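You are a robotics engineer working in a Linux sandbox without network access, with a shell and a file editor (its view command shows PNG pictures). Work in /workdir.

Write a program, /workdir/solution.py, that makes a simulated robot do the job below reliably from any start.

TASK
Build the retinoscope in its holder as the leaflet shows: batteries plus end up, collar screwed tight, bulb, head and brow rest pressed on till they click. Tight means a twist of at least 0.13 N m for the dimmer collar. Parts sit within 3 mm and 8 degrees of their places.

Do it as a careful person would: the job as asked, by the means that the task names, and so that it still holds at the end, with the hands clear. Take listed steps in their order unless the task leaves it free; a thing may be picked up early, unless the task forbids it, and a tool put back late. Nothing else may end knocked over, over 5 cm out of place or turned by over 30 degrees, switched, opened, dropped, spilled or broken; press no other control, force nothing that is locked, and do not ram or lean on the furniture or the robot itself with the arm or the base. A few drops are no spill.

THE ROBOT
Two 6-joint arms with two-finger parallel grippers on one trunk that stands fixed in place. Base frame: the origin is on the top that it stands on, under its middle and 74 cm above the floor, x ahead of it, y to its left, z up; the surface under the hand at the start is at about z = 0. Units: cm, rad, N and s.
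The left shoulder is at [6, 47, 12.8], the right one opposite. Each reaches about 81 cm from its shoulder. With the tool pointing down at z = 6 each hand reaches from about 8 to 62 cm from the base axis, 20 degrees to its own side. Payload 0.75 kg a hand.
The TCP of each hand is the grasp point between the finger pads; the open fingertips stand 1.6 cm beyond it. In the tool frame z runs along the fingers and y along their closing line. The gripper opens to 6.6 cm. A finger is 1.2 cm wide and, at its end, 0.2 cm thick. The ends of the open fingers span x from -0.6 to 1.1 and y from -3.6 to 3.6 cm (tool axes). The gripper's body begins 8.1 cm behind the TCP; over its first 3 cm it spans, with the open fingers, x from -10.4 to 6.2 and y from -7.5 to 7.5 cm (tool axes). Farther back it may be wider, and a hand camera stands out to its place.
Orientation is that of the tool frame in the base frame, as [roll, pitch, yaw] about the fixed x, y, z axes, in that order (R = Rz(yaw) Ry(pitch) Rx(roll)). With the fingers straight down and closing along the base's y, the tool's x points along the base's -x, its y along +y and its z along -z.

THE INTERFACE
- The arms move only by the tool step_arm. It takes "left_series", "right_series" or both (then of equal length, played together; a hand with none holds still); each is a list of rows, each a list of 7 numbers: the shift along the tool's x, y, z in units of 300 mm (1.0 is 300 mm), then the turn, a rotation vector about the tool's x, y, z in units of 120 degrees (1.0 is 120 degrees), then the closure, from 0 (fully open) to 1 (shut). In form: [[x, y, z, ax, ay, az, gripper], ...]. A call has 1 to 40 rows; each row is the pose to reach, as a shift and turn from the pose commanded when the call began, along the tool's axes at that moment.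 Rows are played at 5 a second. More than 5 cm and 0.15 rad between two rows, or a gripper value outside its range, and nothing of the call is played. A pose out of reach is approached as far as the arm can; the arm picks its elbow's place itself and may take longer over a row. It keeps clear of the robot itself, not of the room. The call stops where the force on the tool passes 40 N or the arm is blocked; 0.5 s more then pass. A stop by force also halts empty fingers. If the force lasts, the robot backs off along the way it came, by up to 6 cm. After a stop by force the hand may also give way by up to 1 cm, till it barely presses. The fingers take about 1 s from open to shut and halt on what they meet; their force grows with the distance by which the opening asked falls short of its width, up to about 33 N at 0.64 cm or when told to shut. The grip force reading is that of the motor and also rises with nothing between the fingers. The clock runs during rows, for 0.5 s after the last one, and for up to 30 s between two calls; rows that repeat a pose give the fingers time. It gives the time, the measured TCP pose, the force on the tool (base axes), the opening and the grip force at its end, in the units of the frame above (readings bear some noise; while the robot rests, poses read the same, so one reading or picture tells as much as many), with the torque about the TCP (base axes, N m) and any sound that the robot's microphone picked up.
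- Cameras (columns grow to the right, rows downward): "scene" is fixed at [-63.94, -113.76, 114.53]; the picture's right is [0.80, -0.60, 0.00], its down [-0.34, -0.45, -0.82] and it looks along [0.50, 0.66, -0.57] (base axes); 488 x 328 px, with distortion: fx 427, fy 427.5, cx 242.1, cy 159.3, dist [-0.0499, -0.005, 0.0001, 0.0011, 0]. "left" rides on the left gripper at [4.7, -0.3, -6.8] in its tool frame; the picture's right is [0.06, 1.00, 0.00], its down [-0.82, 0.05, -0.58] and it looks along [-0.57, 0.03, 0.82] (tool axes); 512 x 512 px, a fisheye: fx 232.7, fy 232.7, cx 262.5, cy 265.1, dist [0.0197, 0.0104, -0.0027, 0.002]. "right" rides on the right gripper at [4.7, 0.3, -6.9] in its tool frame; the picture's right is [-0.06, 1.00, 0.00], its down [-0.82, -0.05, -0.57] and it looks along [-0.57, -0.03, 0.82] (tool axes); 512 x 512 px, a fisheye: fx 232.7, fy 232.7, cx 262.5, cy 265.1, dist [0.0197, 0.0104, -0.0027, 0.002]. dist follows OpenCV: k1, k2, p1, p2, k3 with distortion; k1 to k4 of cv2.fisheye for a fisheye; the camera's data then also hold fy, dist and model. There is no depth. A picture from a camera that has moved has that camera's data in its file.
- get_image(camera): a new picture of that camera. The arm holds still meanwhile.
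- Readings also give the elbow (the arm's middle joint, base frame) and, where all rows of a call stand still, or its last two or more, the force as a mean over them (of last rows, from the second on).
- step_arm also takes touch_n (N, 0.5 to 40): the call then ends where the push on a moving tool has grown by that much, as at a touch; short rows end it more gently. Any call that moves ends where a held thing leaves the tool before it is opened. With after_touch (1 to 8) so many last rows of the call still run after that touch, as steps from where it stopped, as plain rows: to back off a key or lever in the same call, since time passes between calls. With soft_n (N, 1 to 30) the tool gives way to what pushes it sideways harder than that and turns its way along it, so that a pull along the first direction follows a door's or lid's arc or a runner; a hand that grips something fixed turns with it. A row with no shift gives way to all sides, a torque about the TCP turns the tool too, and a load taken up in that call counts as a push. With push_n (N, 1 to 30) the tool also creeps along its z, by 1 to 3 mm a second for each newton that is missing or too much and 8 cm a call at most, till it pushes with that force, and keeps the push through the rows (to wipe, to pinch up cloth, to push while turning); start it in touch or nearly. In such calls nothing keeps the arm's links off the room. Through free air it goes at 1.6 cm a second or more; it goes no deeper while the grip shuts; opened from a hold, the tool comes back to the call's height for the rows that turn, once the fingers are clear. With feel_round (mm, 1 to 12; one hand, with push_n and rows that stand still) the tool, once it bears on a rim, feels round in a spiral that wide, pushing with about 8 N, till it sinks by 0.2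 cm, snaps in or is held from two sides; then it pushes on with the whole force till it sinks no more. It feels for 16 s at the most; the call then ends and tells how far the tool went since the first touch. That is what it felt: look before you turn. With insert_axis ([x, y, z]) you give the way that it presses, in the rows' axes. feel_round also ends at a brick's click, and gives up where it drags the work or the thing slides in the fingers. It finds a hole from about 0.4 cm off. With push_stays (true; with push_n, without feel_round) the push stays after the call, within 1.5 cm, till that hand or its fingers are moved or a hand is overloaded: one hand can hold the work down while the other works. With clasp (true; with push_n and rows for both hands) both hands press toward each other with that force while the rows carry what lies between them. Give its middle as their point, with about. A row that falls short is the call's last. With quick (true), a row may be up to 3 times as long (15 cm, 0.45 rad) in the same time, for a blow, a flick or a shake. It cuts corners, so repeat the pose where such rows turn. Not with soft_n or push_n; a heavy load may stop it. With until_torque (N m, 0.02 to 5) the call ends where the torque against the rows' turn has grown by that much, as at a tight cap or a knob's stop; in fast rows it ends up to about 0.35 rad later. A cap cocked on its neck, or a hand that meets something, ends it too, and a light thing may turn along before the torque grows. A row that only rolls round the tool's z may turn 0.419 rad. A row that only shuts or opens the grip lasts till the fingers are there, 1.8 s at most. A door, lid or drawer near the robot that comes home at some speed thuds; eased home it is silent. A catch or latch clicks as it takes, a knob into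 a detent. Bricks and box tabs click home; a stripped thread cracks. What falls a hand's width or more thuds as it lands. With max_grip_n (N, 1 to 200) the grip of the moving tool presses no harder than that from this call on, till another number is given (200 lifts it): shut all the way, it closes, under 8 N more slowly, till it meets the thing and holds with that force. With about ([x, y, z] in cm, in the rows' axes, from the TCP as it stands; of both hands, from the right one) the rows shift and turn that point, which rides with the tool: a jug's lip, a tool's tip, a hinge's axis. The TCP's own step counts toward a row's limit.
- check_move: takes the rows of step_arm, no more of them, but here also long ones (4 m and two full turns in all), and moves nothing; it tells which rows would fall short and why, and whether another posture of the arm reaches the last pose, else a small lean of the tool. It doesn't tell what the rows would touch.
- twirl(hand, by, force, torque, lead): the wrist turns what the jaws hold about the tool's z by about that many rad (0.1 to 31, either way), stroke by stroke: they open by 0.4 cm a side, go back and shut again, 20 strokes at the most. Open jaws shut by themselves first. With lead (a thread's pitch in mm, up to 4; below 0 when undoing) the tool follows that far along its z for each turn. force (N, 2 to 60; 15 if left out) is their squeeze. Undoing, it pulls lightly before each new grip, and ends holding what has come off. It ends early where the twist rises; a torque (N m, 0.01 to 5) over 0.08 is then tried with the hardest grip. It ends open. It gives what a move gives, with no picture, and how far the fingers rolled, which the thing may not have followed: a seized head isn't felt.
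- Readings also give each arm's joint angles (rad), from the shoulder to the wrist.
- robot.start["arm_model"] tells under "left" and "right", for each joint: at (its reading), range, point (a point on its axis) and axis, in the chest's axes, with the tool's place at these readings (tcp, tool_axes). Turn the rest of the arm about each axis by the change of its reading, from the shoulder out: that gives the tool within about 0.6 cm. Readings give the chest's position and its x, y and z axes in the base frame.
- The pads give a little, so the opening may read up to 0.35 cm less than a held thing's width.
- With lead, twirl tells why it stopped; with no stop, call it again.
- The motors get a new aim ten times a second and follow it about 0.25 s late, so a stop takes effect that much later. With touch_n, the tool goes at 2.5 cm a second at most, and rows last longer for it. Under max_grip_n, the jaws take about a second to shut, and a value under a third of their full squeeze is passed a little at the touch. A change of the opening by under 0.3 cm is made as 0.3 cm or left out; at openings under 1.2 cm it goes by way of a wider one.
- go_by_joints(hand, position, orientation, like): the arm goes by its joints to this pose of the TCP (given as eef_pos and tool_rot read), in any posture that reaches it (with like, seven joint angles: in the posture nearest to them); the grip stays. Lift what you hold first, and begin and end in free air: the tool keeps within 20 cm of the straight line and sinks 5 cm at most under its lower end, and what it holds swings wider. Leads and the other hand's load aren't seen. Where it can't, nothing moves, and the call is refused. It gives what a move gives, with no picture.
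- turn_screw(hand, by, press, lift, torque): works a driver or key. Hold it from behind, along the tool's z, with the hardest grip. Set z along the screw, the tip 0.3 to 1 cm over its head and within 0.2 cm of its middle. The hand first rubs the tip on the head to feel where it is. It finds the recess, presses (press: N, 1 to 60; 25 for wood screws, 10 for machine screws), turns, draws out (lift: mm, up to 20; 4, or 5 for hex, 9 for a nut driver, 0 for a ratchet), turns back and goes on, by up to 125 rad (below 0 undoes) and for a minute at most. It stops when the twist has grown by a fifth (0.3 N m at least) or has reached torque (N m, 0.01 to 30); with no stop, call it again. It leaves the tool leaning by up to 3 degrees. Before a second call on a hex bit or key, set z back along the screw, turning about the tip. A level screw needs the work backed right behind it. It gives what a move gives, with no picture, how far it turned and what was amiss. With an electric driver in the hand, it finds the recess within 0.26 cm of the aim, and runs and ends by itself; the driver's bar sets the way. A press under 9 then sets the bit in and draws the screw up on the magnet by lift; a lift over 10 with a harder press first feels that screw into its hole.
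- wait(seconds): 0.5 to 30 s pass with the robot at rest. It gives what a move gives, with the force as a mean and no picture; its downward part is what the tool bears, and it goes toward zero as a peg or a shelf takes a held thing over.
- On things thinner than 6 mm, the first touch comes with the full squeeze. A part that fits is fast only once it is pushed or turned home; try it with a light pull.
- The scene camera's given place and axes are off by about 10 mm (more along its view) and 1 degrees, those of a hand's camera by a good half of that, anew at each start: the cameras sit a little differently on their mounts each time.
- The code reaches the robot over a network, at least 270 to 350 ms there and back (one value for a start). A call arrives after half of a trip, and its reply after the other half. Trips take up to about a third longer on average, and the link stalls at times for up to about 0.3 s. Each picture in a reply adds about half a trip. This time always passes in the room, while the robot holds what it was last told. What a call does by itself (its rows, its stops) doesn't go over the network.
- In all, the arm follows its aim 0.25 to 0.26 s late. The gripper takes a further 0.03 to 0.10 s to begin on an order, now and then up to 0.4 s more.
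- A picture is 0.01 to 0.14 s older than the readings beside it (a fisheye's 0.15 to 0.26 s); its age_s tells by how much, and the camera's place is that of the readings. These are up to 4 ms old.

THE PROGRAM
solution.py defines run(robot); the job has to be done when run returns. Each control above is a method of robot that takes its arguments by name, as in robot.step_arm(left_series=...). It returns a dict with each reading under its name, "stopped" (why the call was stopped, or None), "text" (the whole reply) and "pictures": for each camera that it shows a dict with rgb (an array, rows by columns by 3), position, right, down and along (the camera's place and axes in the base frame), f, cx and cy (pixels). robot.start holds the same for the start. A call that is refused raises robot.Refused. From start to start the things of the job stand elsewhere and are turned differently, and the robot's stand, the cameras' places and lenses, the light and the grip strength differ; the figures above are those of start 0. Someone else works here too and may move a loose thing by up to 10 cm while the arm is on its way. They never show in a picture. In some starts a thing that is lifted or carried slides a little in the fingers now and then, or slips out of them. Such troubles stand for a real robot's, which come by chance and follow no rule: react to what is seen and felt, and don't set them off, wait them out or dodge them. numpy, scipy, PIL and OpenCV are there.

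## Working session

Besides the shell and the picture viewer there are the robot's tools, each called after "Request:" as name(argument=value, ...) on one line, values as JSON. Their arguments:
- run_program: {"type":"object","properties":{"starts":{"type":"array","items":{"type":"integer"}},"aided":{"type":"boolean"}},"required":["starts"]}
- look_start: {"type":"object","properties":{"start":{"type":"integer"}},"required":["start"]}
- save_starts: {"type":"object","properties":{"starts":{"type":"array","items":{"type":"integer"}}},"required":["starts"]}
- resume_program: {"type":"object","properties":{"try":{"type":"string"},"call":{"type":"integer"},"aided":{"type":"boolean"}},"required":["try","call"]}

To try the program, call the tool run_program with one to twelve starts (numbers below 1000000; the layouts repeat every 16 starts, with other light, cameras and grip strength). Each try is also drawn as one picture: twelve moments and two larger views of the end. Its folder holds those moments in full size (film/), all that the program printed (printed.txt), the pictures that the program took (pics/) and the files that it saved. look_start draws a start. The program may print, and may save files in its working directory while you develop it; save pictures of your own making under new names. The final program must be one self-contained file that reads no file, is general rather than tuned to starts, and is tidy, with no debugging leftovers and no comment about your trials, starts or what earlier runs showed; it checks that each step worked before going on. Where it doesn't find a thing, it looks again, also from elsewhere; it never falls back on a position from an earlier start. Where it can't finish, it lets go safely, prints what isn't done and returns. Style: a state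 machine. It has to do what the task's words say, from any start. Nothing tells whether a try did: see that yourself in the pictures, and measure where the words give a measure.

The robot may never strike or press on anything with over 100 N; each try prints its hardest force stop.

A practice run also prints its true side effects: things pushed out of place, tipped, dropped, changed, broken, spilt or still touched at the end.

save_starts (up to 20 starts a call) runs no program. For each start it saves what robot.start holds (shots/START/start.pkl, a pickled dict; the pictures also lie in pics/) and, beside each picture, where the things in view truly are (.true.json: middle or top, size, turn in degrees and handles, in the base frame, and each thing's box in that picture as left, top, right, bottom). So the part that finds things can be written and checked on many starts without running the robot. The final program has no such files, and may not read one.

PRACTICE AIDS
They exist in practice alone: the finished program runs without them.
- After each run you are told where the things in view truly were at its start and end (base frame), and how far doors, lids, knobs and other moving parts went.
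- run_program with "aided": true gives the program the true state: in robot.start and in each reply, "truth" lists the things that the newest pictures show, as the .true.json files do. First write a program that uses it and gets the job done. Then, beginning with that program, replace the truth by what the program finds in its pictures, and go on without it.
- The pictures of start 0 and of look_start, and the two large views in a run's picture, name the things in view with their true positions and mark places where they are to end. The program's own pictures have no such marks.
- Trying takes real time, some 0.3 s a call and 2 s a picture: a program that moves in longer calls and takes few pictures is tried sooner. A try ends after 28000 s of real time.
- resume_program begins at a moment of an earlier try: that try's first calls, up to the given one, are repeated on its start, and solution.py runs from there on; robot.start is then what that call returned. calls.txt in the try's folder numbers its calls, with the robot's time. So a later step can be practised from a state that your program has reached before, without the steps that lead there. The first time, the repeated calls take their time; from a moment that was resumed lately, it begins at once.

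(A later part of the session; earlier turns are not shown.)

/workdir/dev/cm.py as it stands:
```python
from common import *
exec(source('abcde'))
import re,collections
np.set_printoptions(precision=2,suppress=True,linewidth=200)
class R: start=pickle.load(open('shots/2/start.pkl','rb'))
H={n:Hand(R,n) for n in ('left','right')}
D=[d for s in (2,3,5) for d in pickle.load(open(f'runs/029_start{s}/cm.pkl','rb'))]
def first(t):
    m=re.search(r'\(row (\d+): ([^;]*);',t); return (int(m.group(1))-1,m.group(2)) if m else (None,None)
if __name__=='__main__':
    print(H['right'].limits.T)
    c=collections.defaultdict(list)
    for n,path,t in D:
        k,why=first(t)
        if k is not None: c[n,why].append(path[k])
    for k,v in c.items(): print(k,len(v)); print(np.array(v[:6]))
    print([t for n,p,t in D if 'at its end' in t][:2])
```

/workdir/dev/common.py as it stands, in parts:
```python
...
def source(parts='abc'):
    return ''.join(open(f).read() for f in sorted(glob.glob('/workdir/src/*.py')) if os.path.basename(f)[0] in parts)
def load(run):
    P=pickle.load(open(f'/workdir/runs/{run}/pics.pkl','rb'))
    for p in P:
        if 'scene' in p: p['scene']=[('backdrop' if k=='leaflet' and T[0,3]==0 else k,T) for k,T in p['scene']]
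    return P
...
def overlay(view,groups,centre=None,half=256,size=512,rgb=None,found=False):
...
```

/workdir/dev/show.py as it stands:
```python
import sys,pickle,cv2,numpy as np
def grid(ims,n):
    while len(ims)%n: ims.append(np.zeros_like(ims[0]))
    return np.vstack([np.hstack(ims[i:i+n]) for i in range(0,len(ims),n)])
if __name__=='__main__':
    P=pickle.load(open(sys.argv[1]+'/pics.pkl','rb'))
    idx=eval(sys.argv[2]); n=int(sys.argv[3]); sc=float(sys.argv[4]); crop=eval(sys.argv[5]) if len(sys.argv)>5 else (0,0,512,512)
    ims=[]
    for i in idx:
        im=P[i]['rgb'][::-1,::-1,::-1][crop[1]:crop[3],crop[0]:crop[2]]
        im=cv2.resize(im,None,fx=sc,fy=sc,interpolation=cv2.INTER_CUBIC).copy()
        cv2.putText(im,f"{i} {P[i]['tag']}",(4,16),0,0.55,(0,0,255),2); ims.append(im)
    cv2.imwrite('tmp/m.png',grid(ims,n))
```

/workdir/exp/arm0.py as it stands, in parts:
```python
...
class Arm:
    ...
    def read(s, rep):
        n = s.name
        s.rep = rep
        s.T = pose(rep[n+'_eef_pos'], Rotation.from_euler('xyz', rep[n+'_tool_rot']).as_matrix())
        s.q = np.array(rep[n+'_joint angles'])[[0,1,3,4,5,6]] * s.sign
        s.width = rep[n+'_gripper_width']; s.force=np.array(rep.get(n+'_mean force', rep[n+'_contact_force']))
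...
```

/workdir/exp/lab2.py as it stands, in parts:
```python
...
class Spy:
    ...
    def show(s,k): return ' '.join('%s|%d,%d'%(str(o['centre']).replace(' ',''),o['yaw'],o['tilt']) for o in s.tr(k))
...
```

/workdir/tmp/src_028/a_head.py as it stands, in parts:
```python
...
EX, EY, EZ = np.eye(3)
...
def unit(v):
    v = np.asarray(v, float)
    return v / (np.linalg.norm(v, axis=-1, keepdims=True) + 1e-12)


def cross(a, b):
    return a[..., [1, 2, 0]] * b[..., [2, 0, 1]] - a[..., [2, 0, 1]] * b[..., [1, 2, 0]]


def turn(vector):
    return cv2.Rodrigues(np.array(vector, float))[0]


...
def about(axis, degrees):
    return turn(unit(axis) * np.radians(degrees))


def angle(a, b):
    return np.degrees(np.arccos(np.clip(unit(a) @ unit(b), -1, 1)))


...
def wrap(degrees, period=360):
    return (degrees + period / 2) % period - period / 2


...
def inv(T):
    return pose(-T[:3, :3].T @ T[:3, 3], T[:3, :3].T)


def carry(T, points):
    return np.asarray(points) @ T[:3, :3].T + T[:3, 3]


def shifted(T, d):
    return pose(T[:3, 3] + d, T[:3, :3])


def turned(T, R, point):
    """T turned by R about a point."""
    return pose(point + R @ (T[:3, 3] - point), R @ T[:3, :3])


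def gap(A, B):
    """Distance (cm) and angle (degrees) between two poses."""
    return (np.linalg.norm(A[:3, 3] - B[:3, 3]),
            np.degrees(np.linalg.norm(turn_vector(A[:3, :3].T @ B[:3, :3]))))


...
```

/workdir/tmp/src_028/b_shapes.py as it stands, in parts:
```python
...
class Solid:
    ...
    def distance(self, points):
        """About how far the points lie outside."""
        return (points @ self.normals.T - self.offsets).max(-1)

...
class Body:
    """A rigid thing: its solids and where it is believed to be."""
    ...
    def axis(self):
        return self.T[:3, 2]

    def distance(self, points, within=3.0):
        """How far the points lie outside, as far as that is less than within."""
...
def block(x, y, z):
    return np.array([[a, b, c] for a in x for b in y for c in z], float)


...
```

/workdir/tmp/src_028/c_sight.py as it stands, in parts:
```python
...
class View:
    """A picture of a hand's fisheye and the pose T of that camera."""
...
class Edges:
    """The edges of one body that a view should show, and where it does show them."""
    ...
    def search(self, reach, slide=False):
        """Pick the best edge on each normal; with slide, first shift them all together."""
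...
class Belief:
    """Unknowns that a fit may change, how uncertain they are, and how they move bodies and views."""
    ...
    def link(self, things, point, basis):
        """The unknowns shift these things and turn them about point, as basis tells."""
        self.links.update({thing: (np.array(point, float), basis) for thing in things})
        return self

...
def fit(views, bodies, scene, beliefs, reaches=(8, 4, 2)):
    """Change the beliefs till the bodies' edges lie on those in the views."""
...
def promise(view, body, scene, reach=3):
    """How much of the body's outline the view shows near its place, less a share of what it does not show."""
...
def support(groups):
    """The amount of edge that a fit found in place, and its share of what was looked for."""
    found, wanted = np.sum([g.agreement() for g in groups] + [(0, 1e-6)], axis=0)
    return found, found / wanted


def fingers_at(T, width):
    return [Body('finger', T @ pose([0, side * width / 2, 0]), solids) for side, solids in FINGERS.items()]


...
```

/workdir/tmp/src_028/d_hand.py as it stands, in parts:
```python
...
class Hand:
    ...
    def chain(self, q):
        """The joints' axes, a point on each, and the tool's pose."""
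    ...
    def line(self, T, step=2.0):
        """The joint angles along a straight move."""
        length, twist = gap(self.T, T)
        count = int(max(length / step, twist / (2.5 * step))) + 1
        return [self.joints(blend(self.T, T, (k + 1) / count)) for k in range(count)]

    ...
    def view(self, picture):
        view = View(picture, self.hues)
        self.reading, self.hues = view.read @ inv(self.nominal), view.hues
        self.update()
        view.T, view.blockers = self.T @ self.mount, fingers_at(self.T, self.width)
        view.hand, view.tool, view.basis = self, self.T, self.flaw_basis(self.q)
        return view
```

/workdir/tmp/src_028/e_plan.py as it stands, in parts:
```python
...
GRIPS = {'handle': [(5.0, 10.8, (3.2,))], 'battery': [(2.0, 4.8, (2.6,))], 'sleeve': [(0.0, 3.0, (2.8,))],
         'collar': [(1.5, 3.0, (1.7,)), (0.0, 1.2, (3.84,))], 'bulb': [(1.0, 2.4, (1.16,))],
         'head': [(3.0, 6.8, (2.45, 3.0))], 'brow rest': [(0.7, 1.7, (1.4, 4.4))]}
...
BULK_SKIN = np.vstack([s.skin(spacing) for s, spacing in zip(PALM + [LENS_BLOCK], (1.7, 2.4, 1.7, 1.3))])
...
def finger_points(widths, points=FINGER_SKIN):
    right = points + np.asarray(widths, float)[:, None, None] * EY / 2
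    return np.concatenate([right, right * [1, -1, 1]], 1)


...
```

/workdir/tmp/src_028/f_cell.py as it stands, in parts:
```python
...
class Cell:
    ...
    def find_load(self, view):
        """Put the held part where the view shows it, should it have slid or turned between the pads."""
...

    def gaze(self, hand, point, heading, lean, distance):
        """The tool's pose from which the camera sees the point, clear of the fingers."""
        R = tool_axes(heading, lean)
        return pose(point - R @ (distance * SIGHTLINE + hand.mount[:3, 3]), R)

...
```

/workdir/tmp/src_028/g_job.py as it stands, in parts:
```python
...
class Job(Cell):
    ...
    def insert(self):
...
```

```bash
cd /workdir && cat > dev/cm2.py <<'E'
from cm import *
PTS=np.vstack([BULK_SKIN,finger_points([6.6])[0]])
S=[]
for n,path,t in D:
    k,why=first(t)
    if why and 'body' in why: S+= [(n,path[k],1)]+[(n,q,0) for q in path[max(k-3,0):k]]
    else:
        S+=[(n,q,0) for q in path[:k][-5::2]]
def feats(n,q):
    h=H[n]; _,(sh,_,el,wr,_,_),T=h.chain(q); P=carry(T,PTS)
    A=turn(EZ*q[0]); B=A@turn(EY*q[1]); L=(P-sh)@B       # upper arm frame
    d_up=np.linalg.norm(L-np.c_[np.zeros((len(L),2)),np.clip(L[:,2],0,30)],axis=1)
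    W=(P-sh*[1,1,0])*[1,1 if n=='right' else -1,1]
    return P,L,W,d_up
if __name__=='__main__':
    import matplotlib; 
E
python3 - <<'E'
import sys; sys.path.insert(0,'dev')
from cm2 import *
import cv2
# images: for failing rows, the hand point nearest to the shoulder column; for free rows all points near it
free=[];hit=[]
for n,q,y in S:
    P,L,W,d=feats(n,q)
    (hit if y else free).append((W,L,d,n,q))
print(len(hit),len(free))
F=np.vstack([w for w,*_ in free]); FL=np.vstack([l for _,l,*_ in free])
def img(A,i,j,lim,sel):
    im=np.zeros((400,400,3),np.uint8)
    a=A[sel]; u=((a[:,i]-lim[0])/(lim[1]-lim[0])*400).astype(int); v=(400-(a[:,j]-lim[2])/(lim[3]-lim[2])*400).astype(int); ok=(u>=0)&(u<400)&(v>=0)&(v<400)
    im[v[ok],u[ok]]=255
    for g in range(-40,41,5):
        x=int((g-lim[0])/(lim[1]-lim[0])*400); cv2.line(im,(x,0),(x,399),(0,0,120 if g else 255)); yv=int(400-(g-lim[2])/(lim[3]-lim[2])*400); cv2.line(im,(0,yv),(399,yv),(0,0,120 if g else 255))
    return im
ims=[img(F,0,1,(-20,20,-15,25),(F[:,2]>a)&(F[:,2]<b)) for a,b in ((0,5),(5,9),(9,13),(13,18))]
ims+=[img(FL,0,2,(-10,30,-5,35),abs(FL[:,1])<2)]+[img(FL,0,1,(-15,25,-20,20),(FL[:,2]>a)&(FL[:,2]<b)) for a,b in ((3,10),(10,20),(20,30))]
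cv2.imwrite('tmp/m.png',np.vstack([np.hstack(ims[:4]),np.hstack(ims[4:])]))
for W,L,d,n,q in hit[:45]:
    i=d.argmin(); r=np.hypot(W[:,0],W[:,1]); low=np.where(W[:,2]<9,r,99); j=low.argmin()
    print(n[0],q,'up %.1f'%d[i],L[i].round(0),PTS[i].round(0),'low %.1f'%low[j],W[j].round(0))
E
```

```text
138 4500
l [-1.72  0.18  2.2   1.76  0.5  -2.12] up 24.9 [25.  1. 11.] [  3.   4. -23.] low 35.5 [-1. 35.  8.]
l [-0.84 -0.65  2.67 -0.13  1.07  1.19] up 7.3 [ 7. -2. -2.] [ 2. -8. -8.] low 10.0 [4. 9. 9.]
r [ 1.41 -0.21  2.56 -0.33  1.22  2.38] up 9.6 [10. -1. -1.] [-2. -8. -8.] low 10.2 [5. 9. 9.]
l [-1.8  -0.06  2.49  0.38  1.39 -2.2 ] up 10.8 [10.  4. -1.] [-2.  6. -5.] low 10.6 [ 1. 10.  8.]
r [ 0.6  -0.36  2.84  1.84  0.36  0.93] up 9.6 [10.  1.  3.] [ -3.  -4. -23.] low 10.7 [8. 7. 7.]
r [ 1.56  0.7   1.21 -0.16  1.67  2.74] up 25.8 [26. -3. 32.] [-10.  -2. -13.] low 41.6 [ 1. 42.  3.]
r [ 1.63  0.19  1.84 -0.25  1.09 -1.48] up 29.5 [30.  0. 12.] [ -2.   8. -12.] low 35.1 [ 1. 35.  9.]
r [ 1.68 -0.44  2.82 -0.88  0.93 -0.89] up 7.1 [ 5. -3. -3.] [ -2.   8. -12.] low 9.9 [5. 8. 9.]
r [ 1.7  -0.61  2.57 -0.23  1.34 -0.76] up 7.4 [ 7. -1. -2.] [ 2.  6. -5.] low 9.6 [2. 9. 9.]
l [-1.66  0.28  1.26 -0.01  0.99  0.02] up 31.5 [30. -4. 39.] [  3.  -4. -23.] low 99.0 [-12.  50.  35.]
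r [ 1.79 -0.84  2.65 -0.07  1.29  1.09] up 5.5 [ 5. -2. -2.] [ 2. -6. -5.] low 8.5 [0. 8. 8.]
r [ 0.69 -0.23  2.62  0.49  1.12  0.66] up 9.0 [ 8.  2. -2.] [ 2. -8. -8.] low 10.5 [5. 9. 8.]
r [ 0.45 -0.46  2.77  0.76  1.35 -2.38] up 5.5 [ 5.  3. -2.] [ 2.  8. -9.] low 10.4 [ 0. 10.  9.]
r [ 2.25 -0.3   2.83 -0.98  1.21  2.48] up 6.2 [ 5. -3. -2.] [  2.  -8. -12.] low 10.2 [ 4. 10.  8.]
r [ 1.35 -0.24  2.59 -0.18  1.17  2.75] up 9.1 [ 8. -4.  3.] [-10.  -2. -10.] low 10.4 [ 1. 10.  8.]
l [-2.24 -0.58  2.61 -0.02  1.14 -0.74] up 9.5 [ 8.  3. -5.] [ 2.  6. -5.] low 11.3 [-6. 10.  9.]
r [ 1.57  0.38  1.36 -0.1   1.4  -1.49] up 31.5 [31. -3. 26.] [  2.   8. -12.] low 99.0 [-1. 54. 25.]
r [ 2.16  0.34  2.12 -0.77  1.32 -0.57] up 23.2 [23. -5.  6.] [ 2.  8. -9.] low 23.9 [-9. 22.  9.]
r [ 0.49 -0.18  2.54  0.53  1.43 -2.56] up 9.6 [ 8.  5. -1.] [-2.  6. -5.] low 10.8 [6. 9. 9.]
r [ 0.94 -0.45  2.68  0.15  0.9  -1.42] up 8.5 [ 8.  1. -3.] [ 2.  8. -9.] low 10.0 [5. 9. 9.]
l [-0.97 -0.73  2.75 -0.35  1.06  1.27] up 7.1 [ 5. -5. -2.] [ 2. -8. -8.] low 10.4 [-0. 10.  9.]
r [ 0.1  -0.04  2.57  0.67  1.35 -2.52] up 10.4 [9. 4. 1.] [-2.  8. -8.] low 11.2 [10.  6.  8.]
r [ 0.76 -0.77  2.79  0.18  0.94  2.37] up 4.3 [ 3. -3. -1.] [-10.  -2. -10.] low 10.6 [ 3. 10.  9.]
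l [-0.47 -0.04  2.48 -0.34  1.32  2.43] up 11.1 [11. -2. -2.] [-2. -6. -5.] low 11.1 [8. 8. 9.]
r [ 1.81 -0.34  2.53  0.12  1.31  0.24] up 10.3 [10.  2. -1.] [ 6. -1. -7.] low 11.0 [-2. 11.  6.]
r [ 2.56 -0.49  2.81 -0.79  0.89  1.83] up 7.7 [ 6. -5. -2.] [  2.  -8. -12.] low 11.3 [-2. 11.  8.]
r [ 1.54 -0.39  2.52 -0.3   1.47 -0.44] up 8.5 [ 8. -1. -2.] [ 2.  5. -3.] low 9.1 [4. 8. 9.]
r [ 1.48 -0.06  2.49 -0.3   1.34  2.69] up 10.8 [10. -0. -3.] [-2. -6. -5.] low 10.5 [ 4. 10.  5.]
l [-0.83 -0.36  2.59 -0.36  1.21 -0.65] up 8.7 [ 9. -0. -1.] [ 2.  8. -8.] low 10.1 [4. 9. 9.]
r [ 2.48 -0.58  2.61 -0.41  1.37  2.08] up 7.4 [ 6. -2. -3.] [ 2. -6. -5.] low 9.7 [-3.  9.  9.]
r [ 1.83 -0.28  2.47 -0.2   1.42 -0.28] up 11.0 [10.  0. -5.] [ 2.  5. -2.] low 10.5 [-1. 10.  7.]
r [ 1.68 -0.32  2.57 -0.2   1.16 -0.46] up 10.7 [ 9.  1. -5.] [ 2.  6. -5.] low 10.9 [-2. 11.  9.]
r [-0.45 -0.67  2.73  0.71  1.66  0.79] up 4.6 [4. 2. 1.] [-2. -8. -8.] low 99.0 [ 3. -2. 19.]
r [ 1.87 -0.44  2.71 -0.63  1.18 -0.62] up 7.2 [ 6. -4. -2.] [ 2.  8. -8.] low 9.5 [1. 9. 9.]
r [ 0.63 -0.27  2.77  0.87  1.13 -2.26] up 7.2 [ 6.  3. -2.] [  2.   8. -12.] low 10.2 [ 1. 10.  8.]
r [ 1.78  0.41  1.27 -0.56  1.31  1.33] up 31.0 [30.  3. 38.] [  3.  -4. -23.] low 99.0 [-0. 43. 29.]
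r [ 2.42 -0.47  2.53 -0.28  1.32 -0.65] up 9.2 [ 9. -1. -3.] [ 2.  6. -5.] low 11.0 [-5. 10.  9.]
r [ 1.8  -0.3   2.61  0.21  1.01  0.67] up 10.3 [ 9. -1. -4.] [ 2. -8. -8.] low 10.6 [-3. 10.  9.]
r [ 2.13 -0.42  2.65 -0.44  1.02  1.85] up 8.9 [ 8. -2. -4.] [ 2. -8. -8.] low 11.1 [-2. 11.  8.]
r [1.35 0.37 1.6  0.73 1.46 1.09] up 29.4 [29.  5. 22.] [  2.  -8. -12.] low 99.0 [ 6. 35. 19.]
r [-0.34 -0.94  2.67  0.61  1.96 -1.97] up 5.0 [4. 3. 7.] [ 2.  6. -5.] low 99.0 [13.  6. 25.]
r [ 1.26 -0.58  2.72  0.52  1.06 -1.65] up 7.3 [ 6.  4. -1.] [ 2.  8. -9.] low 11.2 [-4. 10.  9.]
r [ 1.29 -0.55  2.57  0.25  1.27 -1.89] up 9.1 [ 8. -0. -4.] [ 2.  6. -5.] low 10.9 [ 0. 11.  9.]
r [ 1.76  0.47  1.26 -0.65  1.6   1.71] up 29.3 [29. -6. 31.] [ -2.  -8. -12.] low 99.0 [-1. 40. 28.]
l [-0.43 -1.18  2.7  -0.48  1.59  1.34] up 5.0 [ 5. -1. -1.] [ 6. -1. -7.] low 99.0 [-5.  6. 26.]
```

View /workdir/tmp/m.png

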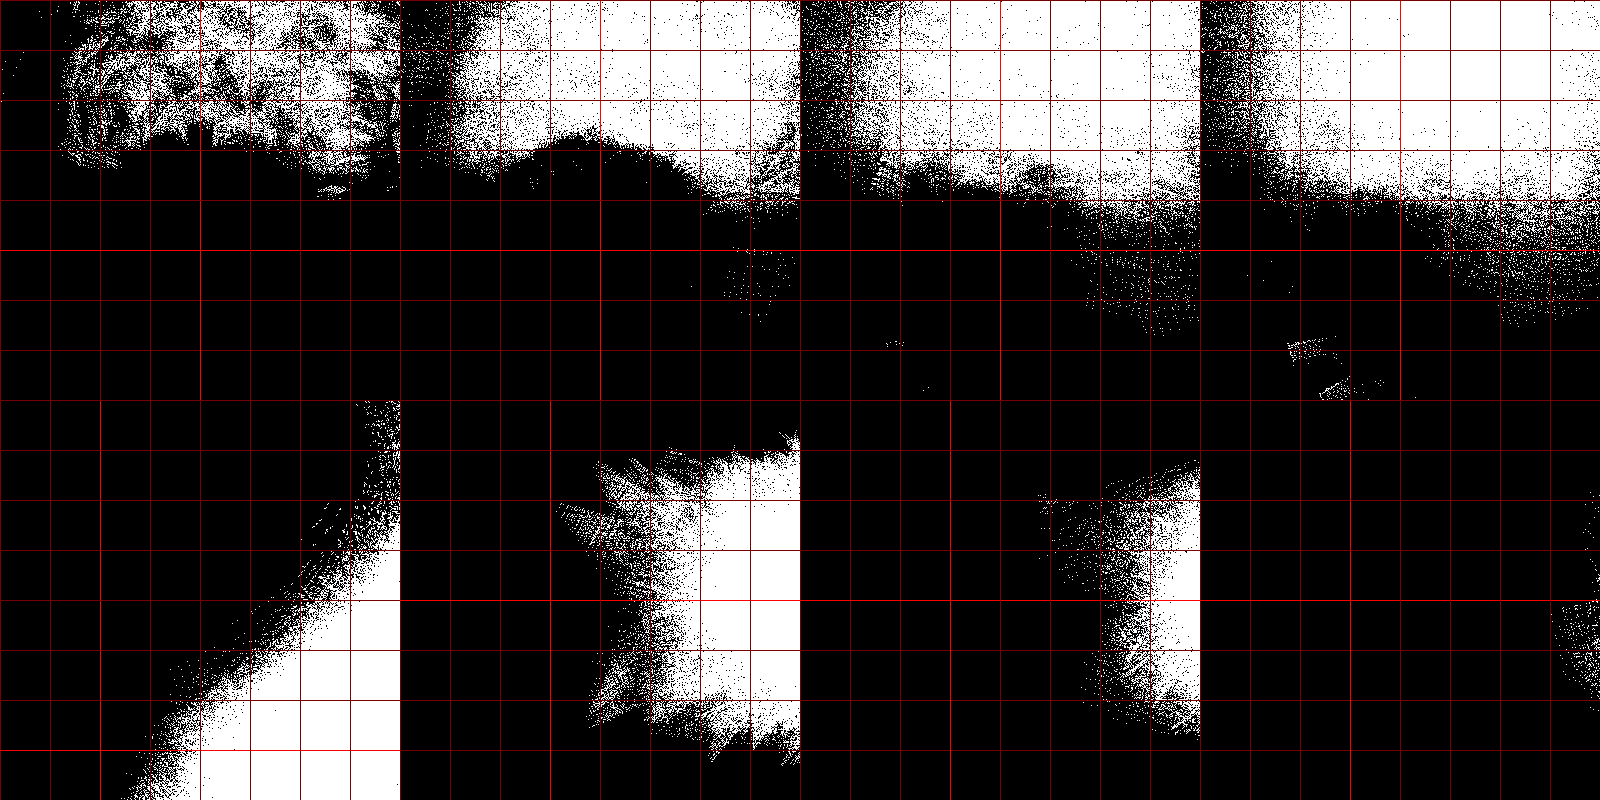

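```bash
cd /workdir && export OMP_NUM_THREADS=1 && cat > dev/mkheld.py <<'E'
"""collect sequences of pictures with a held part -> tmp/held.pkl"""
from common import *
exec(source('abc'))
NAMES={'handle':'pe handle','battery':'battery','sleeve':'sleeve','collar':'collar','bulb':'bulb','head':'head','brow rest':'brow'}
out=[]
for run in sorted(os.path.basename(r) for r in glob.glob('runs/0[2-9][0-9]_*') if os.path.exists(r+'/pics.pkl') and r[5:8]>='025'):
    P=load(run); seq=None; gauge=np.zeros(3)
    for i,p in enumerate(P):
        if 'scene' not in p: continue
        ho=[o for o in p['truth'] or [] if 'holder' in o['name']]; hb=[T for k,T in p['scene'] if k=='holder']
        if ho and hb:
            g=Body('holder',hb[0]).centre-ho[0]['centre']
            if np.linalg.norm(g)<1.5: gauge=g
        if p.get('load') is None or 'before' not in p: seq=None; continue
        kind,T0=p['before'][1][p['load']]
        O=[o for o in p['truth'] if NAMES[kind] in o['name']]
        o=min(O,key=lambda o:np.linalg.norm(Body(kind,T0).centre-o['centre'])) if O else None
        if seq is None: seq=[]; out.append((run,kind,seq))
        seq.append(dict(p,i=i,true=o and (np.array(o['centre'])+gauge,o['tilt'],o['yaw']),truth=None))
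pickle.dump(out,open('tmp/held.pkl','wb')); print(len(out),sum(len(s) for *_,s in out))
np.set_printoptions(precision=1,suppress=True)
for run,kind,seq in out:
    p=seq[0]; tool0=p['before'][0]@inv(p['mount']); hold=inv(tool0)@p['before'][1][p['load']][1]; s=''; worst=0
    for p in seq:
        tool=p['T']@inv(p['mount']); b=Body(kind,tool@hold); a=Body(kind,p['scene'][p['load']][1])
        if p['true'] is None: s+=' |%d none'%p['i']; continue
        d=tool[:3,:3].T@(p['true'][0]-b.centre); e=np.linalg.norm(a.centre-p['true'][0]); dt=p['true'][1]-angle(b.axis,EZ)
        if kind=='sleeve' and abs(dt)>90: dt=0
        worst=max(worst,np.linalg.norm(d),e,abs(dt)/20)
        s+=' |%d%s %.1f,%.1f t%d e%.1f'%(p['i'],p['tag'][0],d[0],d[2],dt,e)
    if worst>0.42: print(run[1:3]+'_'+run[9:],kind[:4],p['hand'][0],'a%d'%np.degrees(np.arctan2(hold[0,2],-hold[2,2])),s[:230])
E
python3 dev/mkheld.py
```

```text
141 412
26_0 hand r a64  |11c 0.1,-0.0 t0 e0.0 |12c 0.1,-0.1 t178 e0.1
27_0 hand l a-39  |11c 0.1,-0.1 t-2 e0.1 |12c -0.1,-0.2 t1 e0.2 |13i 0.2,-0.5 t5 e0.2 |14i 0.1,-0.5 t5 e0.2 |15i 0.4,-1.1 t8 e1.0
27_0 hand r a-69  |85c 0.1,-0.0 t12 e0.1
27_0 hand r a-59  |96c -1.2,0.9 t-27 e1.5 |97c -3.2,1.5 t66 e1.6 |98c -3.1,1.5 t-8 e1.2 |99i -3.4,1.4 t-72 e0.6 |100i -3.4,1.4 t-72 e0.6 |101i -3.6,1.2 t-68 e2.2 |102i -3.6,1.2 t-68 e2.2 |103i -3.0,1.3 t-71 e2.0
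27_0 hand r a45  |117c 0.3,-0.5 t0 e0.1 |118c 0.3,-0.5 t-1 e0.0 |119i 0.3,-0.6 t0 e0.1
27_0 head l a45  |171c -0.1,0.0 t-3 e0.9 |172c 0.2,0.2 t-2 e0.4 |173c 0.2,0.2 t-1 e0.4 |174i 0.2,0.2 t-1 e0.5
27_2 batt r a-20  |19c 0.1,0.1 t0 e0.4 |20c 0.2,-0.1 t0 e0.2 |21i 0.1,-0.1 t0 e0.2
27_2 batt r a-19  |27c 0.4,-0.0 t0 e0.5 |28c 0.1,-0.1 t0 e0.2 |29i 0.1,-0.1 t0 e0.2
27_2 coll r a-19  |35c 0.3,0.0 t0 e0.4 |36c 0.1,-0.1 t0 e0.4 |37i 0.1,-0.2 t0 e0.4
27_2 head r a-94  |60c 0.5,0.1 t0 e0.5 |61c -0.2,-0.0 t0 e0.3
27_2 brow r a90  |76c -0.0,0.0 t0 e0.4 |77c 0.3,-0.1 t0 e0.4
27_3 hand r a0  |11c -0.2,0.0 t0 e0.1 |12c -0.2,0.4 t1 e0.1 |13c -0.2,0.3 t0 e0.1 |14i -0.2,0.4 t0 e0.0
28_10 hand r a0  |11c 0.1,0.0 t0 e0.2 |12c 0.1,-0.1 t0 e0.3 |13i 0.1,-0.2 t0 e0.7
28_10 head r a-9  |74c 0.1,-0.1 t1 e0.2 |75c 0.2,-0.2 t1 e0.4 |76i 0.2,-0.2 t0 e0.5
28_10 brow l a-9  |90c -0.3,-0.2 t-10 e0.3 |91c -0.1,-0.1 t11 e0.4 |92c -0.1,-0.1 t4 e0.4 |93i -0.1,-0.1 t4 e0.4
28_11 brow l a-45  |81c 0.2,0.3 t0 e2.0 |82c 0.3,0.5 t-1 e2.1 |83c 0.2,0.4 t1 e2.0 |84i 0.2,0.5 t1 e2.4 |85c 0.2,0.5 t0 e1.5 |86c 0.3,0.8 t-2 e2.3 |87c 0.3,0.8 t-2 e2.3
28_11 brow l a-44  |91c 0.2,0.3 t0 e2.1 |92c -0.0,0.3 t0 e1.9 |93i -0.0,0.2 t0 e2.0
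28_12 hand r a0  |11c 0.0,0.1 t0 e0.2 |12c 0.0,-0.2 t0 e0.1 |13i 0.0,-0.2 t0 e0.8
28_12 head r a0  |76c 0.4,0.1 t0 e0.4 |77c 0.0,-0.1 t0 e0.2 |78i 0.0,-0.1 t0 e0.2
28_13 bulb r a-44  |44c 0.3,0.3 t0 e0.3 |45c 0.1,-0.0 t0 e0.1 |46i 0.1,-0.0 t0 e0.1
28_15 batt l a9  |19c -0.0,6.3 t89 e7.4
28_15 coll r a-20  |47c -0.1,0.6 t0 e0.2 |48c 0.2,0.3 t1 e0.3 |49i 0.3,0.3 t-3 e0.3
28_15 bulb r a-50  |56c 0.5,0.4 t0 e0.5 |57c 0.1,0.0 t-1 e0.3 |58i 0.1,0.1 t-1 e0.4
28_15 slee r a-19  |64c 0.2,0.1 t0 e0.5 |65c 0.1,-0.1 t0 e0.3 |66i 0.0,-0.1 t0 e0.2
28_15 head r a-45  |72c 0.2,0.1 t0 e0.4 |73c 0.2,-0.0 t0 e0.1 |74i 0.2,-0.1 t0 e0.2
28_4 batt r a-44  |19c -0.1,-0.1 t0 e0.3 |20c 0.2,0.4 t2 e0.1 |21c 0.2,0.4 t-2 e0.1 |22i 0.2,0.4 t-1 e0.1
28_7 bulb l a54  |49c -0.3,0.2 t0 e0.7 |50c -0.3,0.1 t1 e0.8 |51i -0.2,0.0 t0 e0.9
28_7 bulb r a89  |65c -0.1,0.0 t0 e0.5 |66c 0.1,0.1 t0 e0.5
28_7 head r a20  |86c -0.1,0.0 t0 e0.1 |87c 0.0,-0.2 t0 e0.4 |88i -0.0,-0.2 t0 e0.5
28_8 hand l a45  |11c -0.4,0.1 t-1 e0.4 |12c -0.5,-0.3 t-2 e0.7
28_9 head l a54  |63c -0.0,0.0 t0 e1.7 |64c 0.1,-0.2 t0 e1.6 |65c 0.0,-0.1 t0 e1.5 |66i 0.0,-0.1 t0 e1.5
```

```bash
cd /workdir && export OMP_NUM_THREADS=1 && cat > dev/vh.py <<'E'
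"""vh.py "run:idx,..." : held pictures: plain, prior edges"""
from common import *
exec(source('abc'))
ims=[[],[],[]]; half=int(sys.argv[2]) if len(sys.argv)>2 else 110
for item in sys.argv[1].split(','):
    run,i=item.split(':'); p=load('0%s_start%s'%tuple(run.split('_')))[int(i)]; v=View(p); c=(258,225)
    tool=p['T']@inv(p['mount']); kind,T0=p['before'][1][p['load']]; hold=inv(p['before'][0]@inv(p['mount']))@T0
    v.T=p['T']; v.blockers=fingers_at(tool,p['width']); b=Body(kind,tool@hold); scene=[Body(k,T) for n,(k,T) in enumerate(p['scene']) if n!=p['load']]
    ims[0].append(overlay(v,[],c,half,300)); g=Edges(v,b,scene+[b]+v.blockers); g.search(4); ims[1].append(overlay(v,[g],c,half,300))
    b=Body(kind,p['scene'][p['load']][1]); g=Edges(v,b,scene+[b]+v.blockers); g.search(2); ims[2].append(overlay(v,[g],c,half,300))
cv2.imwrite('tmp/m.png',np.vstack([np.hstack(r) for r in ims]))
E
python3 dev/vh.py 28_9:63,28_9:65,28_7:49,28_7:50,27_0:171
```

```text
(no output)
```

View /workdir/tmp/m.png

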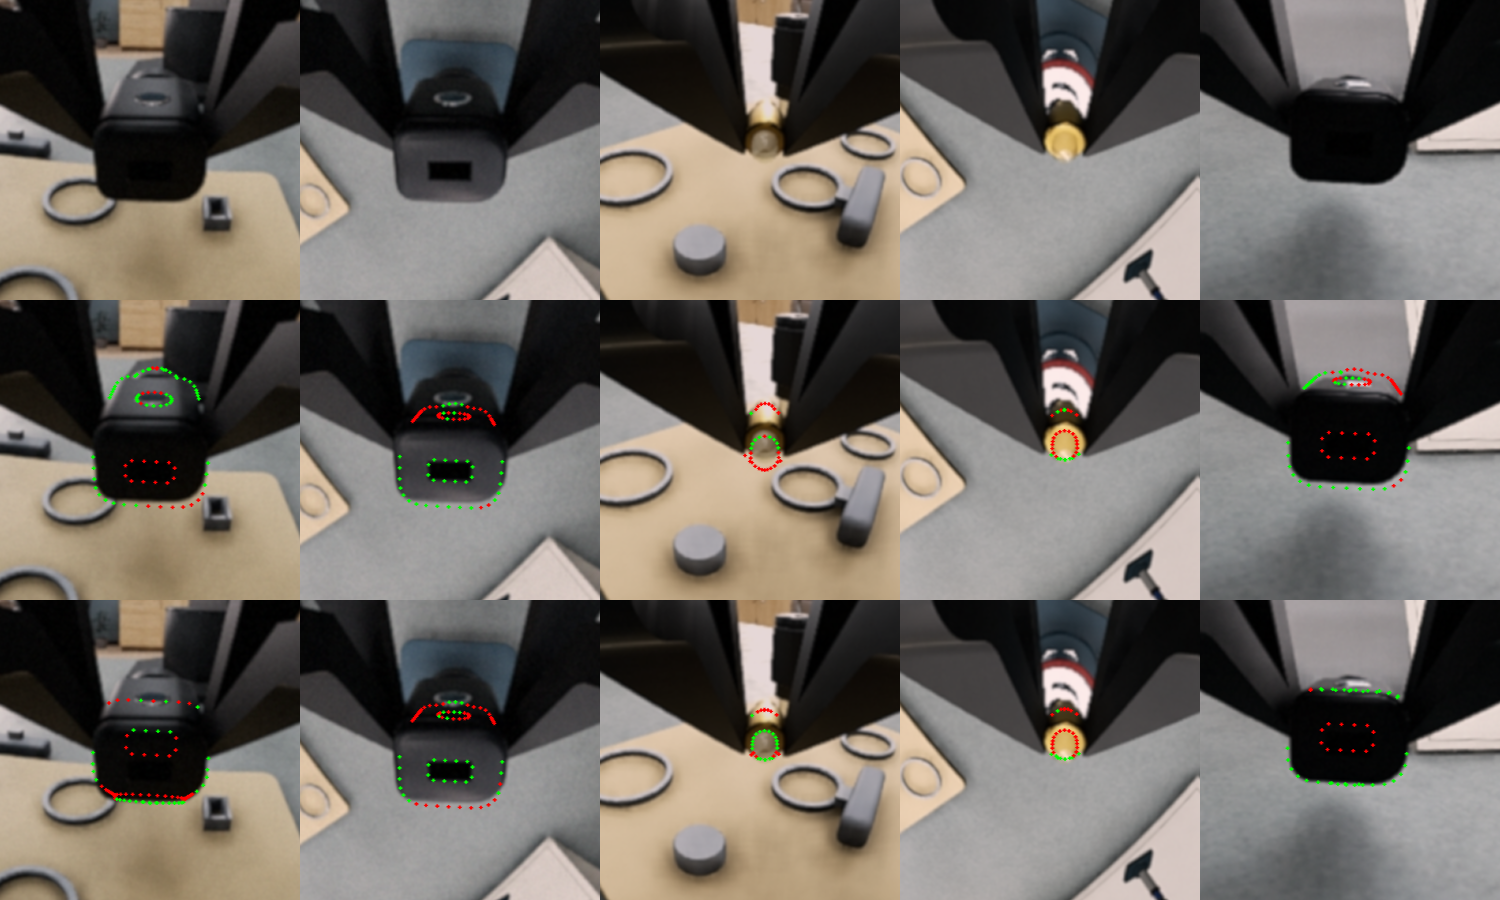

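```bash
cd /workdir && export OMP_NUM_THREADS=1 OPENBLAS_NUM_THREADS=1 && cat dev/two.sh; cat > dev/thl.py <<'E'
"""thl.py MODE half : replay held sequences (a = as is, s = with injected slides)"""
from common import *
exec(source('abcdef'))
if os.environ.get('V'): exec(open('dev/'+os.environ['V']).read())
S=pickle.load(open('tmp/held.pkl','rb')); mode=sys.argv[1]; half=int(sys.argv[2]); rng=np.random.default_rng(half)
class Stub: pass
class C(Cell):
    def __init__(s): pass
    scene=None
def step(p,kind,hold,c):
    v=View(p); v.T=p['T']; tool=p['T']@inv(p['mount']); v.blockers=fingers_at(tool,p['width']); h=v.hand=Stub(); h.T=tool; h.width=p['width']; b=h.load=Body(kind,tool@hold); h.hold=hold; v.tool=tool
    c.scene=[Body(k,T) for n,(k,T) in enumerate(p['scene']) if n!=p['load']]+[b]
    belief=c.find_load(v); sh=support(fit([v],[b],c.scene,[belief]))
    return b,inv(tool)@b.T,sh
res=[]
for run,kind,seq in S[half::2]:
    name=run[1:3]+'_'+run[9:]
    if (name,seq[0]['i']) in (('27_0',96),('28_15',19),('26_0',11)): continue
    p=seq[0]; hold0=hold=inv(p['before'][0]@inv(p['mount']))@p['before'][1][p['load']][1]; c=C(); a=np.degrees(np.arctan2(hold[0,2],-hold[2,2]))
    if mode=='a':
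        s=''; bad=False
        for p in seq[:4]:
            b,hold,sh=step(p,kind,hold,c)
            if p['true'] is None: continue
            tool=p['T']@inv(p['mount']); e0=np.linalg.norm(Body(kind,tool@hold0).centre-p['true'][0]); e=np.linalg.norm(b.centre-p['true'][0]); dt=abs(wrap(angle(b.axis,EZ)-p['true'][1],180))
            if kind=='sleeve': dt=min(dt,abs(wrap(180-angle(b.axis,EZ)-p['true'][1],180)))
            res.append((e0,e,dt)); bad|=e>max(0.5,e0+0.25) or dt>6; s+=' |%d %.1f>%.1f t%d %d/%.2f'%(p['i'],e0,e,dt,*sh)
        if bad: print(name,kind[:4],'a%d'%a,s)
    else:
        for p in seq[:2]:
            if p['true'] is None: continue
            tool=p['T']@inv(p['mount']); ref=step(p,kind,hold0,c)[0]
            if np.linalg.norm(ref.centre-p['true'][0])>0.45: continue
            d=rng.uniform(0.45,1.3 if kind in('handle','battery','head','sleeve') else 0.7); piv=rng.normal()*(12 if kind=='handle' else 5)
            down=unit(-EZ+tool[2,1]*tool[:3,1]); pads=carry(tool,[0.33,0,0.8])
            T=turned(shifted(ref.T,-d*down),about(tool[:3,1],piv),pads)
            b,_,sh=step(p,kind,inv(tool)@T,c); e=np.linalg.norm(b.T[:3,3]-ref.T[:3,3]); side=np.linalg.norm(cross(b.T[:3,3]-ref.T[:3,3],ref.axis))
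            res.append((d,e,side,list(GRIPS).index(kind),a))
pickle.dump(res,open('tmp/thl%s%d.pkl'%(mode,half),'wb'))
E
cat > dev/thl.sh <<'E'
#!/bin/bash
export OMP_NUM_THREADS=1 OPENBLAS_NUM_THREADS=1
for m in $1; do (python3 dev/thl.py $m 0 > tmp/o0.txt 2>&1 & python3 dev/thl.py $m 1 > tmp/o1.txt 2>&1; wait); cat tmp/o0.txt tmp/o1.txt | sort | cut -c1-200 | tail -${2:-30}
python3 - <<P
import pickle,numpy as np
r=np.array([x for h in (0,1) for x in pickle.load(open('tmp/thl$m%d.pkl'%h,'rb'))])
if '$m'=='a': print('n',len(r),'prior mean %.3f  fit mean %.3f  >0.5: %d  tilt mean %.2f >4: %d'%(r[:,0].mean(),r[:,1].mean(),(r[:,1]>0.5).sum(),r[:,2].mean(),(r[:,2]>4).sum()))
else:
    print('n',len(r),'recovered(<0.3) %.2f side(<0.25) %.2f worse %d'%((r[:,1]<0.3).mean(),(r[:,2]<0.25).mean(),(r[:,1]>r[:,0]+0.6).sum()),*['%s %.2f/%.2f'%(k,(r[r[:,3]==i,1]<0.3).mean(),(r[r[:,3]==i,2]<0.25).mean()) for i,k in enumerate('ha ba sl co bu he br'.split())],'| a>30 %.2f/%.2f'%((r[r[:,4]>30,1]<0.3).mean(),(r[r[:,4]>30,2]<0.25).mean()))
P
done
E
time bash dev/thl.sh "a s"
```

```text
#!/bin/bash
# two.sh script args: runs halves 0 and 1 in parallel, sorted output
export OMP_NUM_THREADS=1 OPENBLAS_NUM_THREADS=1; s=$1; shift
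python3 dev/$s 0 "$@" > tmp/h0.txt 2>&1 & python3 dev/$s 1 "$@" > tmp/h1.txt 2>&1; wait; cat tmp/h0.txt tmp/h1.txt | sort -V
27_0 head a45  |171 0.2>0.9 t12 33/0.47 |172 0.3>0.7 t1 31/0.44 |173 0.3>0.7 t0 28/0.41 |174 0.3>0.7 t0 26/0.37
27_0 slee a-44  |158 0.2>0.1 t0 25/0.47 |159 0.2>0.2 t1 25/0.47 |160 0.2>0.4 t6 15/0.42
28_10 brow a-9  |90 0.3>0.3 t10 18/0.42 |91 0.3>0.4 t8 30/0.64 |92 0.2>0.4 t7 29/0.65 |93 0.2>0.4 t7 26/0.62
28_10 hand a0  |11 0.1>0.2 t0 66/0.44 |12 0.1>0.3 t1 38/0.25 |13 0.2>0.7 t2 40/0.36
28_11 brow a-44  |91 0.4>2.1 t24 15/0.30 |92 0.3>2.9 t23 12/0.27 |93 0.3>2.9 t24 2/0.14
28_11 brow a-45  |81 0.4>1.9 t23 15/0.29 |82 0.6>1.8 t25 13/0.25 |83 0.5>1.8 t12 23/0.46 |84 0.6>2.7 t9 22/0.45
28_12 hand a0  |11 0.2>0.2 t0 67/0.50 |12 0.2>0.1 t0 44/0.32 |13 0.2>0.8 t4 38/0.40
28_15 bulb a-50  |56 0.7>0.6 t12 11/0.38 |57 0.1>0.5 t11 15/0.52 |58 0.1>0.5 t11 9/0.47
28_4 brow a-60  |87 0.3>0.2 t0 25/0.50 |88 0.2>0.1 t0 23/0.46 |89 0.2>0.3 t7 19/0.45
28_7 bulb a54  |49 0.4>0.7 t7 9/0.40 |50 0.3>0.8 t7 4/0.20 |51 0.2>0.9 t6 4/0.22
28_7 bulb a89  |65 0.1>0.5 t5 11/0.41 |66 0.1>0.5 t4 13/0.49
n 396 prior mean 0.203  fit mean 0.256  >0.5: 22  tilt mean 1.50 >4: 29
n 259 recovered(<0.3) 0.89 side(<0.25) 0.90 worse 2 ha 0.76/0.80 ba 0.96/1.00 sl 1.00/1.00 co 1.00/1.00 bu 0.78/0.75 he 1.00/1.00 br 0.78/0.81 | a>30 0.79/0.88
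real	3m15.935s
user	5m27.823s
sys	0m2.845s
```

```bash
cd /workdir && export OMP_NUM_THREADS=1 OPENBLAS_NUM_THREADS=1 && cat > dev/v1.py <<'E'
LOG=[]
def find_load(self, view):
        hand = view.hand
        part, R, pads = hand.load, hand.T[:3, :3], carry(hand.T, [0.33, 0, 0.8])
        before, scene = part.T, self.scene
        between = carry(hand.T, [[x, 0, z] for x in (0, 0.33, 0.66) for z in (-0.5, 0.3, 0.9, 1.4)])

        def pinched(shift, tilt):
            spread = np.diag(np.r_[shift, 0.03, shift, np.radians([0.4, tilt, 0.5])] ** 2)
            return Belief(spread).link([part], pads, np.kron(np.eye(2), R))

        def settled(T, shift, tilt):
            part.T = T
            found, share = support(fit([view], [part], scene, [pinched(shift, tilt)], (8, 4, 2)))
            return found, share, part.T

        first = settled(before, 0.15, 3); cands=[first]
        if first[1] < 0.42:
            down = unit(-EZ + R[2, 1] * R[:, 1])
            along = part.axis * np.sign(-part.axis[2])
            slides = [d * way for way in (along, down) for d in (0.3, 0.6, 0.9, 1.3, 1.7)] + [0 * EZ, -0.35 * along]
            pivots = (0, -7, 7, -15, 15) + (-25, 25, -38, 38) * (part.kind == 'handle')
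            tries = []
            for T in [turned(shifted(before, d), about(R[:, 1], a), pads) for d in slides for a in pivots]:
                part.T = T
                if part.distance(between).min() < 0:
                    tries.append((promise(view, part, scene, 5), T))
            cands += [settled(T, 0.2, 4) for _, T in sorted(tries, key=lambda t: -t[0])[:4]]
        LOG.append((part.kind,before,pads,cands))
        part.T = before
        return pinched(0.12, 2.5)
C_find=find_load
E
cat > dev/thc.py <<'E'
"""candidates of find_load, for tuning"""
from common import *
exec(source('abcdef')); exec(open('dev/'+os.environ['V']).read())
S=pickle.load(open('tmp/held.pkl','rb')); half=int(sys.argv[1]); rng=np.random.default_rng(half)
class Stub: pass
def step(p,kind,hold):
    v=View(p); v.T=p['T']; tool=p['T']@inv(p['mount']); v.blockers=fingers_at(tool,p['width']); h=v.hand=Stub(); h.T=tool; h.width=p['width']; b=h.load=Body(kind,tool@hold); h.hold=hold; v.tool=tool; c=Stub()
    c.scene=[Body(k,T) for n,(k,T) in enumerate(p['scene']) if n!=p['load']]+[b]; C_find(c,v); return LOG.pop()
res=[]
for run,kind,seq in S[half::2]:
    name=run[1:3]+'_'+run[9:]
    if (name,seq[0]['i']) in (('27_0',96),('28_15',19),('26_0',11)): continue
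    p=seq[0]; hold=inv(p['before'][0]@inv(p['mount']))@p['before'][1][p['load']][1]; a=np.degrees(np.arctan2(hold[0,2],-hold[2,2]))
    for n,p in enumerate(seq[:3]):
        tool=p['T']@inv(p['mount']); ref=Body(kind,tool@hold)
        if p['true'] is None or np.linalg.norm(ref.centre-p['true'][0])>0.6 or abs(wrap(angle(ref.axis,EZ)-p['true'][1],180))>4 and kind!='sleeve': continue
        res.append((name,p['i'],a,0,ref.T,step(p,kind,hold)))
        if n<2:
            d=rng.uniform(0.45,1.3 if kind in('handle','battery','head','sleeve') else 0.7); piv=rng.normal()*(12 if kind=='handle' else 4)
            down=unit(-EZ+tool[2,1]*tool[:3,1]); pads=carry(tool,[0.33,0,0.8])
            res.append((name,p['i'],a,d,ref.T,step(p,kind,inv(tool)@turned(shifted(ref.T,-d*down),about(tool[:3,1],piv),pads))))
pickle.dump(res,open('tmp/thc%s_%d.pkl'%(os.environ['V'][:2],half),'wb'))
E
cat > dev/thd.py <<'E'
from common import *
exec(source('ab'))
R=[x for h in (0,1) for x in pickle.load(open('tmp/thc%s_%d.pkl'%(sys.argv[1],h),'rb'))]
def far(A,B,kind,pads):
    pts=np.array([[0,0,0],carry(inv(A),pads)]); return np.linalg.norm(carry(A,pts)-carry(B,pts),axis=1).max()
def run(score,show=False):
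    fj=[];rec=[]
    for name,i,a,d,ref,(kind,before,pads,cands) in R:
        def jump(T): return np.linalg.norm(carry(T@inv(before),pads)-pads),gap(before,T)[1]
        best=max(range(len(cands)),key=lambda n:score(cands[n][0],cands[n][1],*jump(cands[n][2]),n>0,kind))
        e=far(ref,cands[best][2],kind,pads)
        if d==0:
            fj.append(e>0.55)
            if show and e>0.55: print(name,i,kind,'a%d e%.1f'%(a,e),'first %d/%.2f'%cands[0][:2],'best %d/%.2f'%cands[best][:2],'%.1f/%d'%jump(cands[best][2]))
        else: rec.append(e<0.4)
    return '%d/%d  %.2f'%(sum(fj),len(fj),np.mean(rec))
print('first only',run(lambda f,s,j,t,alt,k:-alt))
for m in (1.3,1.6,2,2.5): print('ratio',m,run(lambda f,s,j,t,alt,k:f*s/(m if alt else 1)))
for b,c in ((0.1,0.3),(0.2,0.3),(0.2,0.6),(0.3,0.5),(0.1,0.8),(0.3,0.9)):
    print('log',b,c,run(lambda f,s,j,t,alt,k:np.log(f*s+1)-b*alt-c*j-c*t/(40 if k=='handle' else 20)),' found only',run(lambda f,s,j,t,alt,k:np.log(f+2)-(b*alt+c*j+c*t/(40 if k=='handle' else 20))/2))
run(lambda f,s,j,t,alt,k:np.log(f*s+1)-0.2*alt-0.6*j-0.6*t/(40 if k=='handle' else 20),True)
E
time (V=v1.py bash dev/two.sh thc.py); python3 dev/thd.py v1
```

```text
first only 0/370  0.12
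ratio 1.3 14/370  0.85
ratio 1.6 6/370  0.84
ratio 2 2/370  0.78
ratio 2.5 0/370  0.72
log 0.1 0.3 12/370  0.86  found only 10/370  0.87
log 0.2 0.3 8/370  0.84  found only 7/370  0.84
log 0.2 0.6 3/370  0.81  found only 4/370  0.81
log 0.3 0.5 2/370  0.80  found only 2/370  0.81
log 0.1 0.8 3/370  0.80  found only 3/370  0.80
log 0.3 0.9 1/370  0.68  found only 1/370  0.72
28_15 48 collar a-20 e0.6 first 27/0.31 best 35/0.41 0.6/2
28_15 49 collar a-20 e0.6 first 30/0.36 best 36/0.43 0.6/4
28_8 12 handle a45 e0.6 first 39/0.24 best 55/0.36 0.6/0
real	1m37.291s
user	2m36.178s
sys	0m1.675s
```

```bash
cd /workdir && export OMP_NUM_THREADS=1 OPENBLAS_NUM_THREADS=1 && cat dev/ed.py && python3 - <<'E'
import sys; sys.path.insert(0,'dev'); from ed import *
s=open('src/f_cell.py').read()
a=s.index("    def find_load(self, view):"); b=s.index("    def gaze(self")
s=s[:a]+'''    def find_load(self, view):
        """Put the held part where the view shows it, should it have slid or turned between the pads."""
        hand, scene = view.hand, self.scene
        part, R, pads = hand.load, hand.T[:3, :3], carry(hand.T, [0.33, 0, 0.8])
        before, between = part.T, carry(hand.T, block((0, 0.33, 0.66), (0,), (-0.5, 0.3, 0.9, 1.4)))
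        swings = 2 if part.kind == 'handle' else 1

        def pinched(shift, tilt):
            spread = np.diag(np.r_[shift, 0.03, shift, np.radians([0.4, tilt, 0.5])] ** 2)
            return Belief(spread).link([part], pads, np.kron(np.eye(2), R))

        def settled(T):
            """How likely the pose next to T is: the farther the part would have slid, the more it has to show."""
            part.T = T
            found, share = support(fit([view], [part], scene, [pinched(0.15, 3)]))
            slide = np.linalg.norm(carry(part.T @ inv(before), pads) - pads) + gap(before, part.T)[1] / 20 / swings
            return np.log1p(found * share) - 0.6 * slide, share, part.T

        odds, share, _ = settled(before)
        tries = []
        if share < 0.42:
            along, down = part.axis * np.sign(-part.axis[2]), unit(R[2, 1] * R[:, 1] - EZ)
            slides = [d * way for way in (along, down) for d in (0.3, 0.6, 0.9, 1.3, 1.7)] + [0 * EZ, -0.35 * along]
            for slide, pivot in itertools.product(slides, 8 * np.arange(-2 * swings, 2 * swings + 1)):
                part.T = turned(shifted(before, slide), about(R[:, 1], pivot), pads)
                if part.distance(between).min() < 0:
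                    tries.append((promise(view, part, scene, 5), part.T))
        tries = [settled(T) for _, T in sorted(tries, key=lambda t: -t[0])[:4]]
        part.T = max([(odds + 0.2, share, before)] + tries, key=lambda t: t[0])[2]
        return pinched(0.12, 2.5)

'''+s[b:]
open('src/f_cell.py','w').write(s)
E
time bash dev/thl.sh "a"
```

```text
def sub(f,old,new,cnt=1):
    f='/workdir/'+f; s=open(f).read(); assert old in s,(f,old); open(f,'w').write(s.replace(old,new,cnt))
def between(f,a,b,new):
    f='/workdir/'+f; s=open(f).read(); i=s.index(a); j=s.index(b,i); open(f,'w').write(s[:i]+new+s[j:])
27_0 hand a45  |117 0.6>0.6 t1 38/0.32 |118 0.6>0.6 t1 36/0.30 |119 0.7>0.7 t10 40/0.34
28_10 brow a-9  |90 0.3>0.3 t10 18/0.42 |91 0.3>0.4 t8 30/0.64 |92 0.2>0.4 t7 29/0.65 |93 0.2>0.4 t7 26/0.62
28_11 brow a-45  |81 0.4>0.2 t0 10/0.22 |82 0.6>0.3 t4 19/0.37 |83 0.5>0.2 t5 20/0.41 |84 0.6>0.2 t6 21/0.43
n 396 prior mean 0.203  fit mean 0.203  >0.5: 5  tilt mean 0.94 >4: 12
real	0m47.083s
user	1m16.463s
sys	0m1.236s
```

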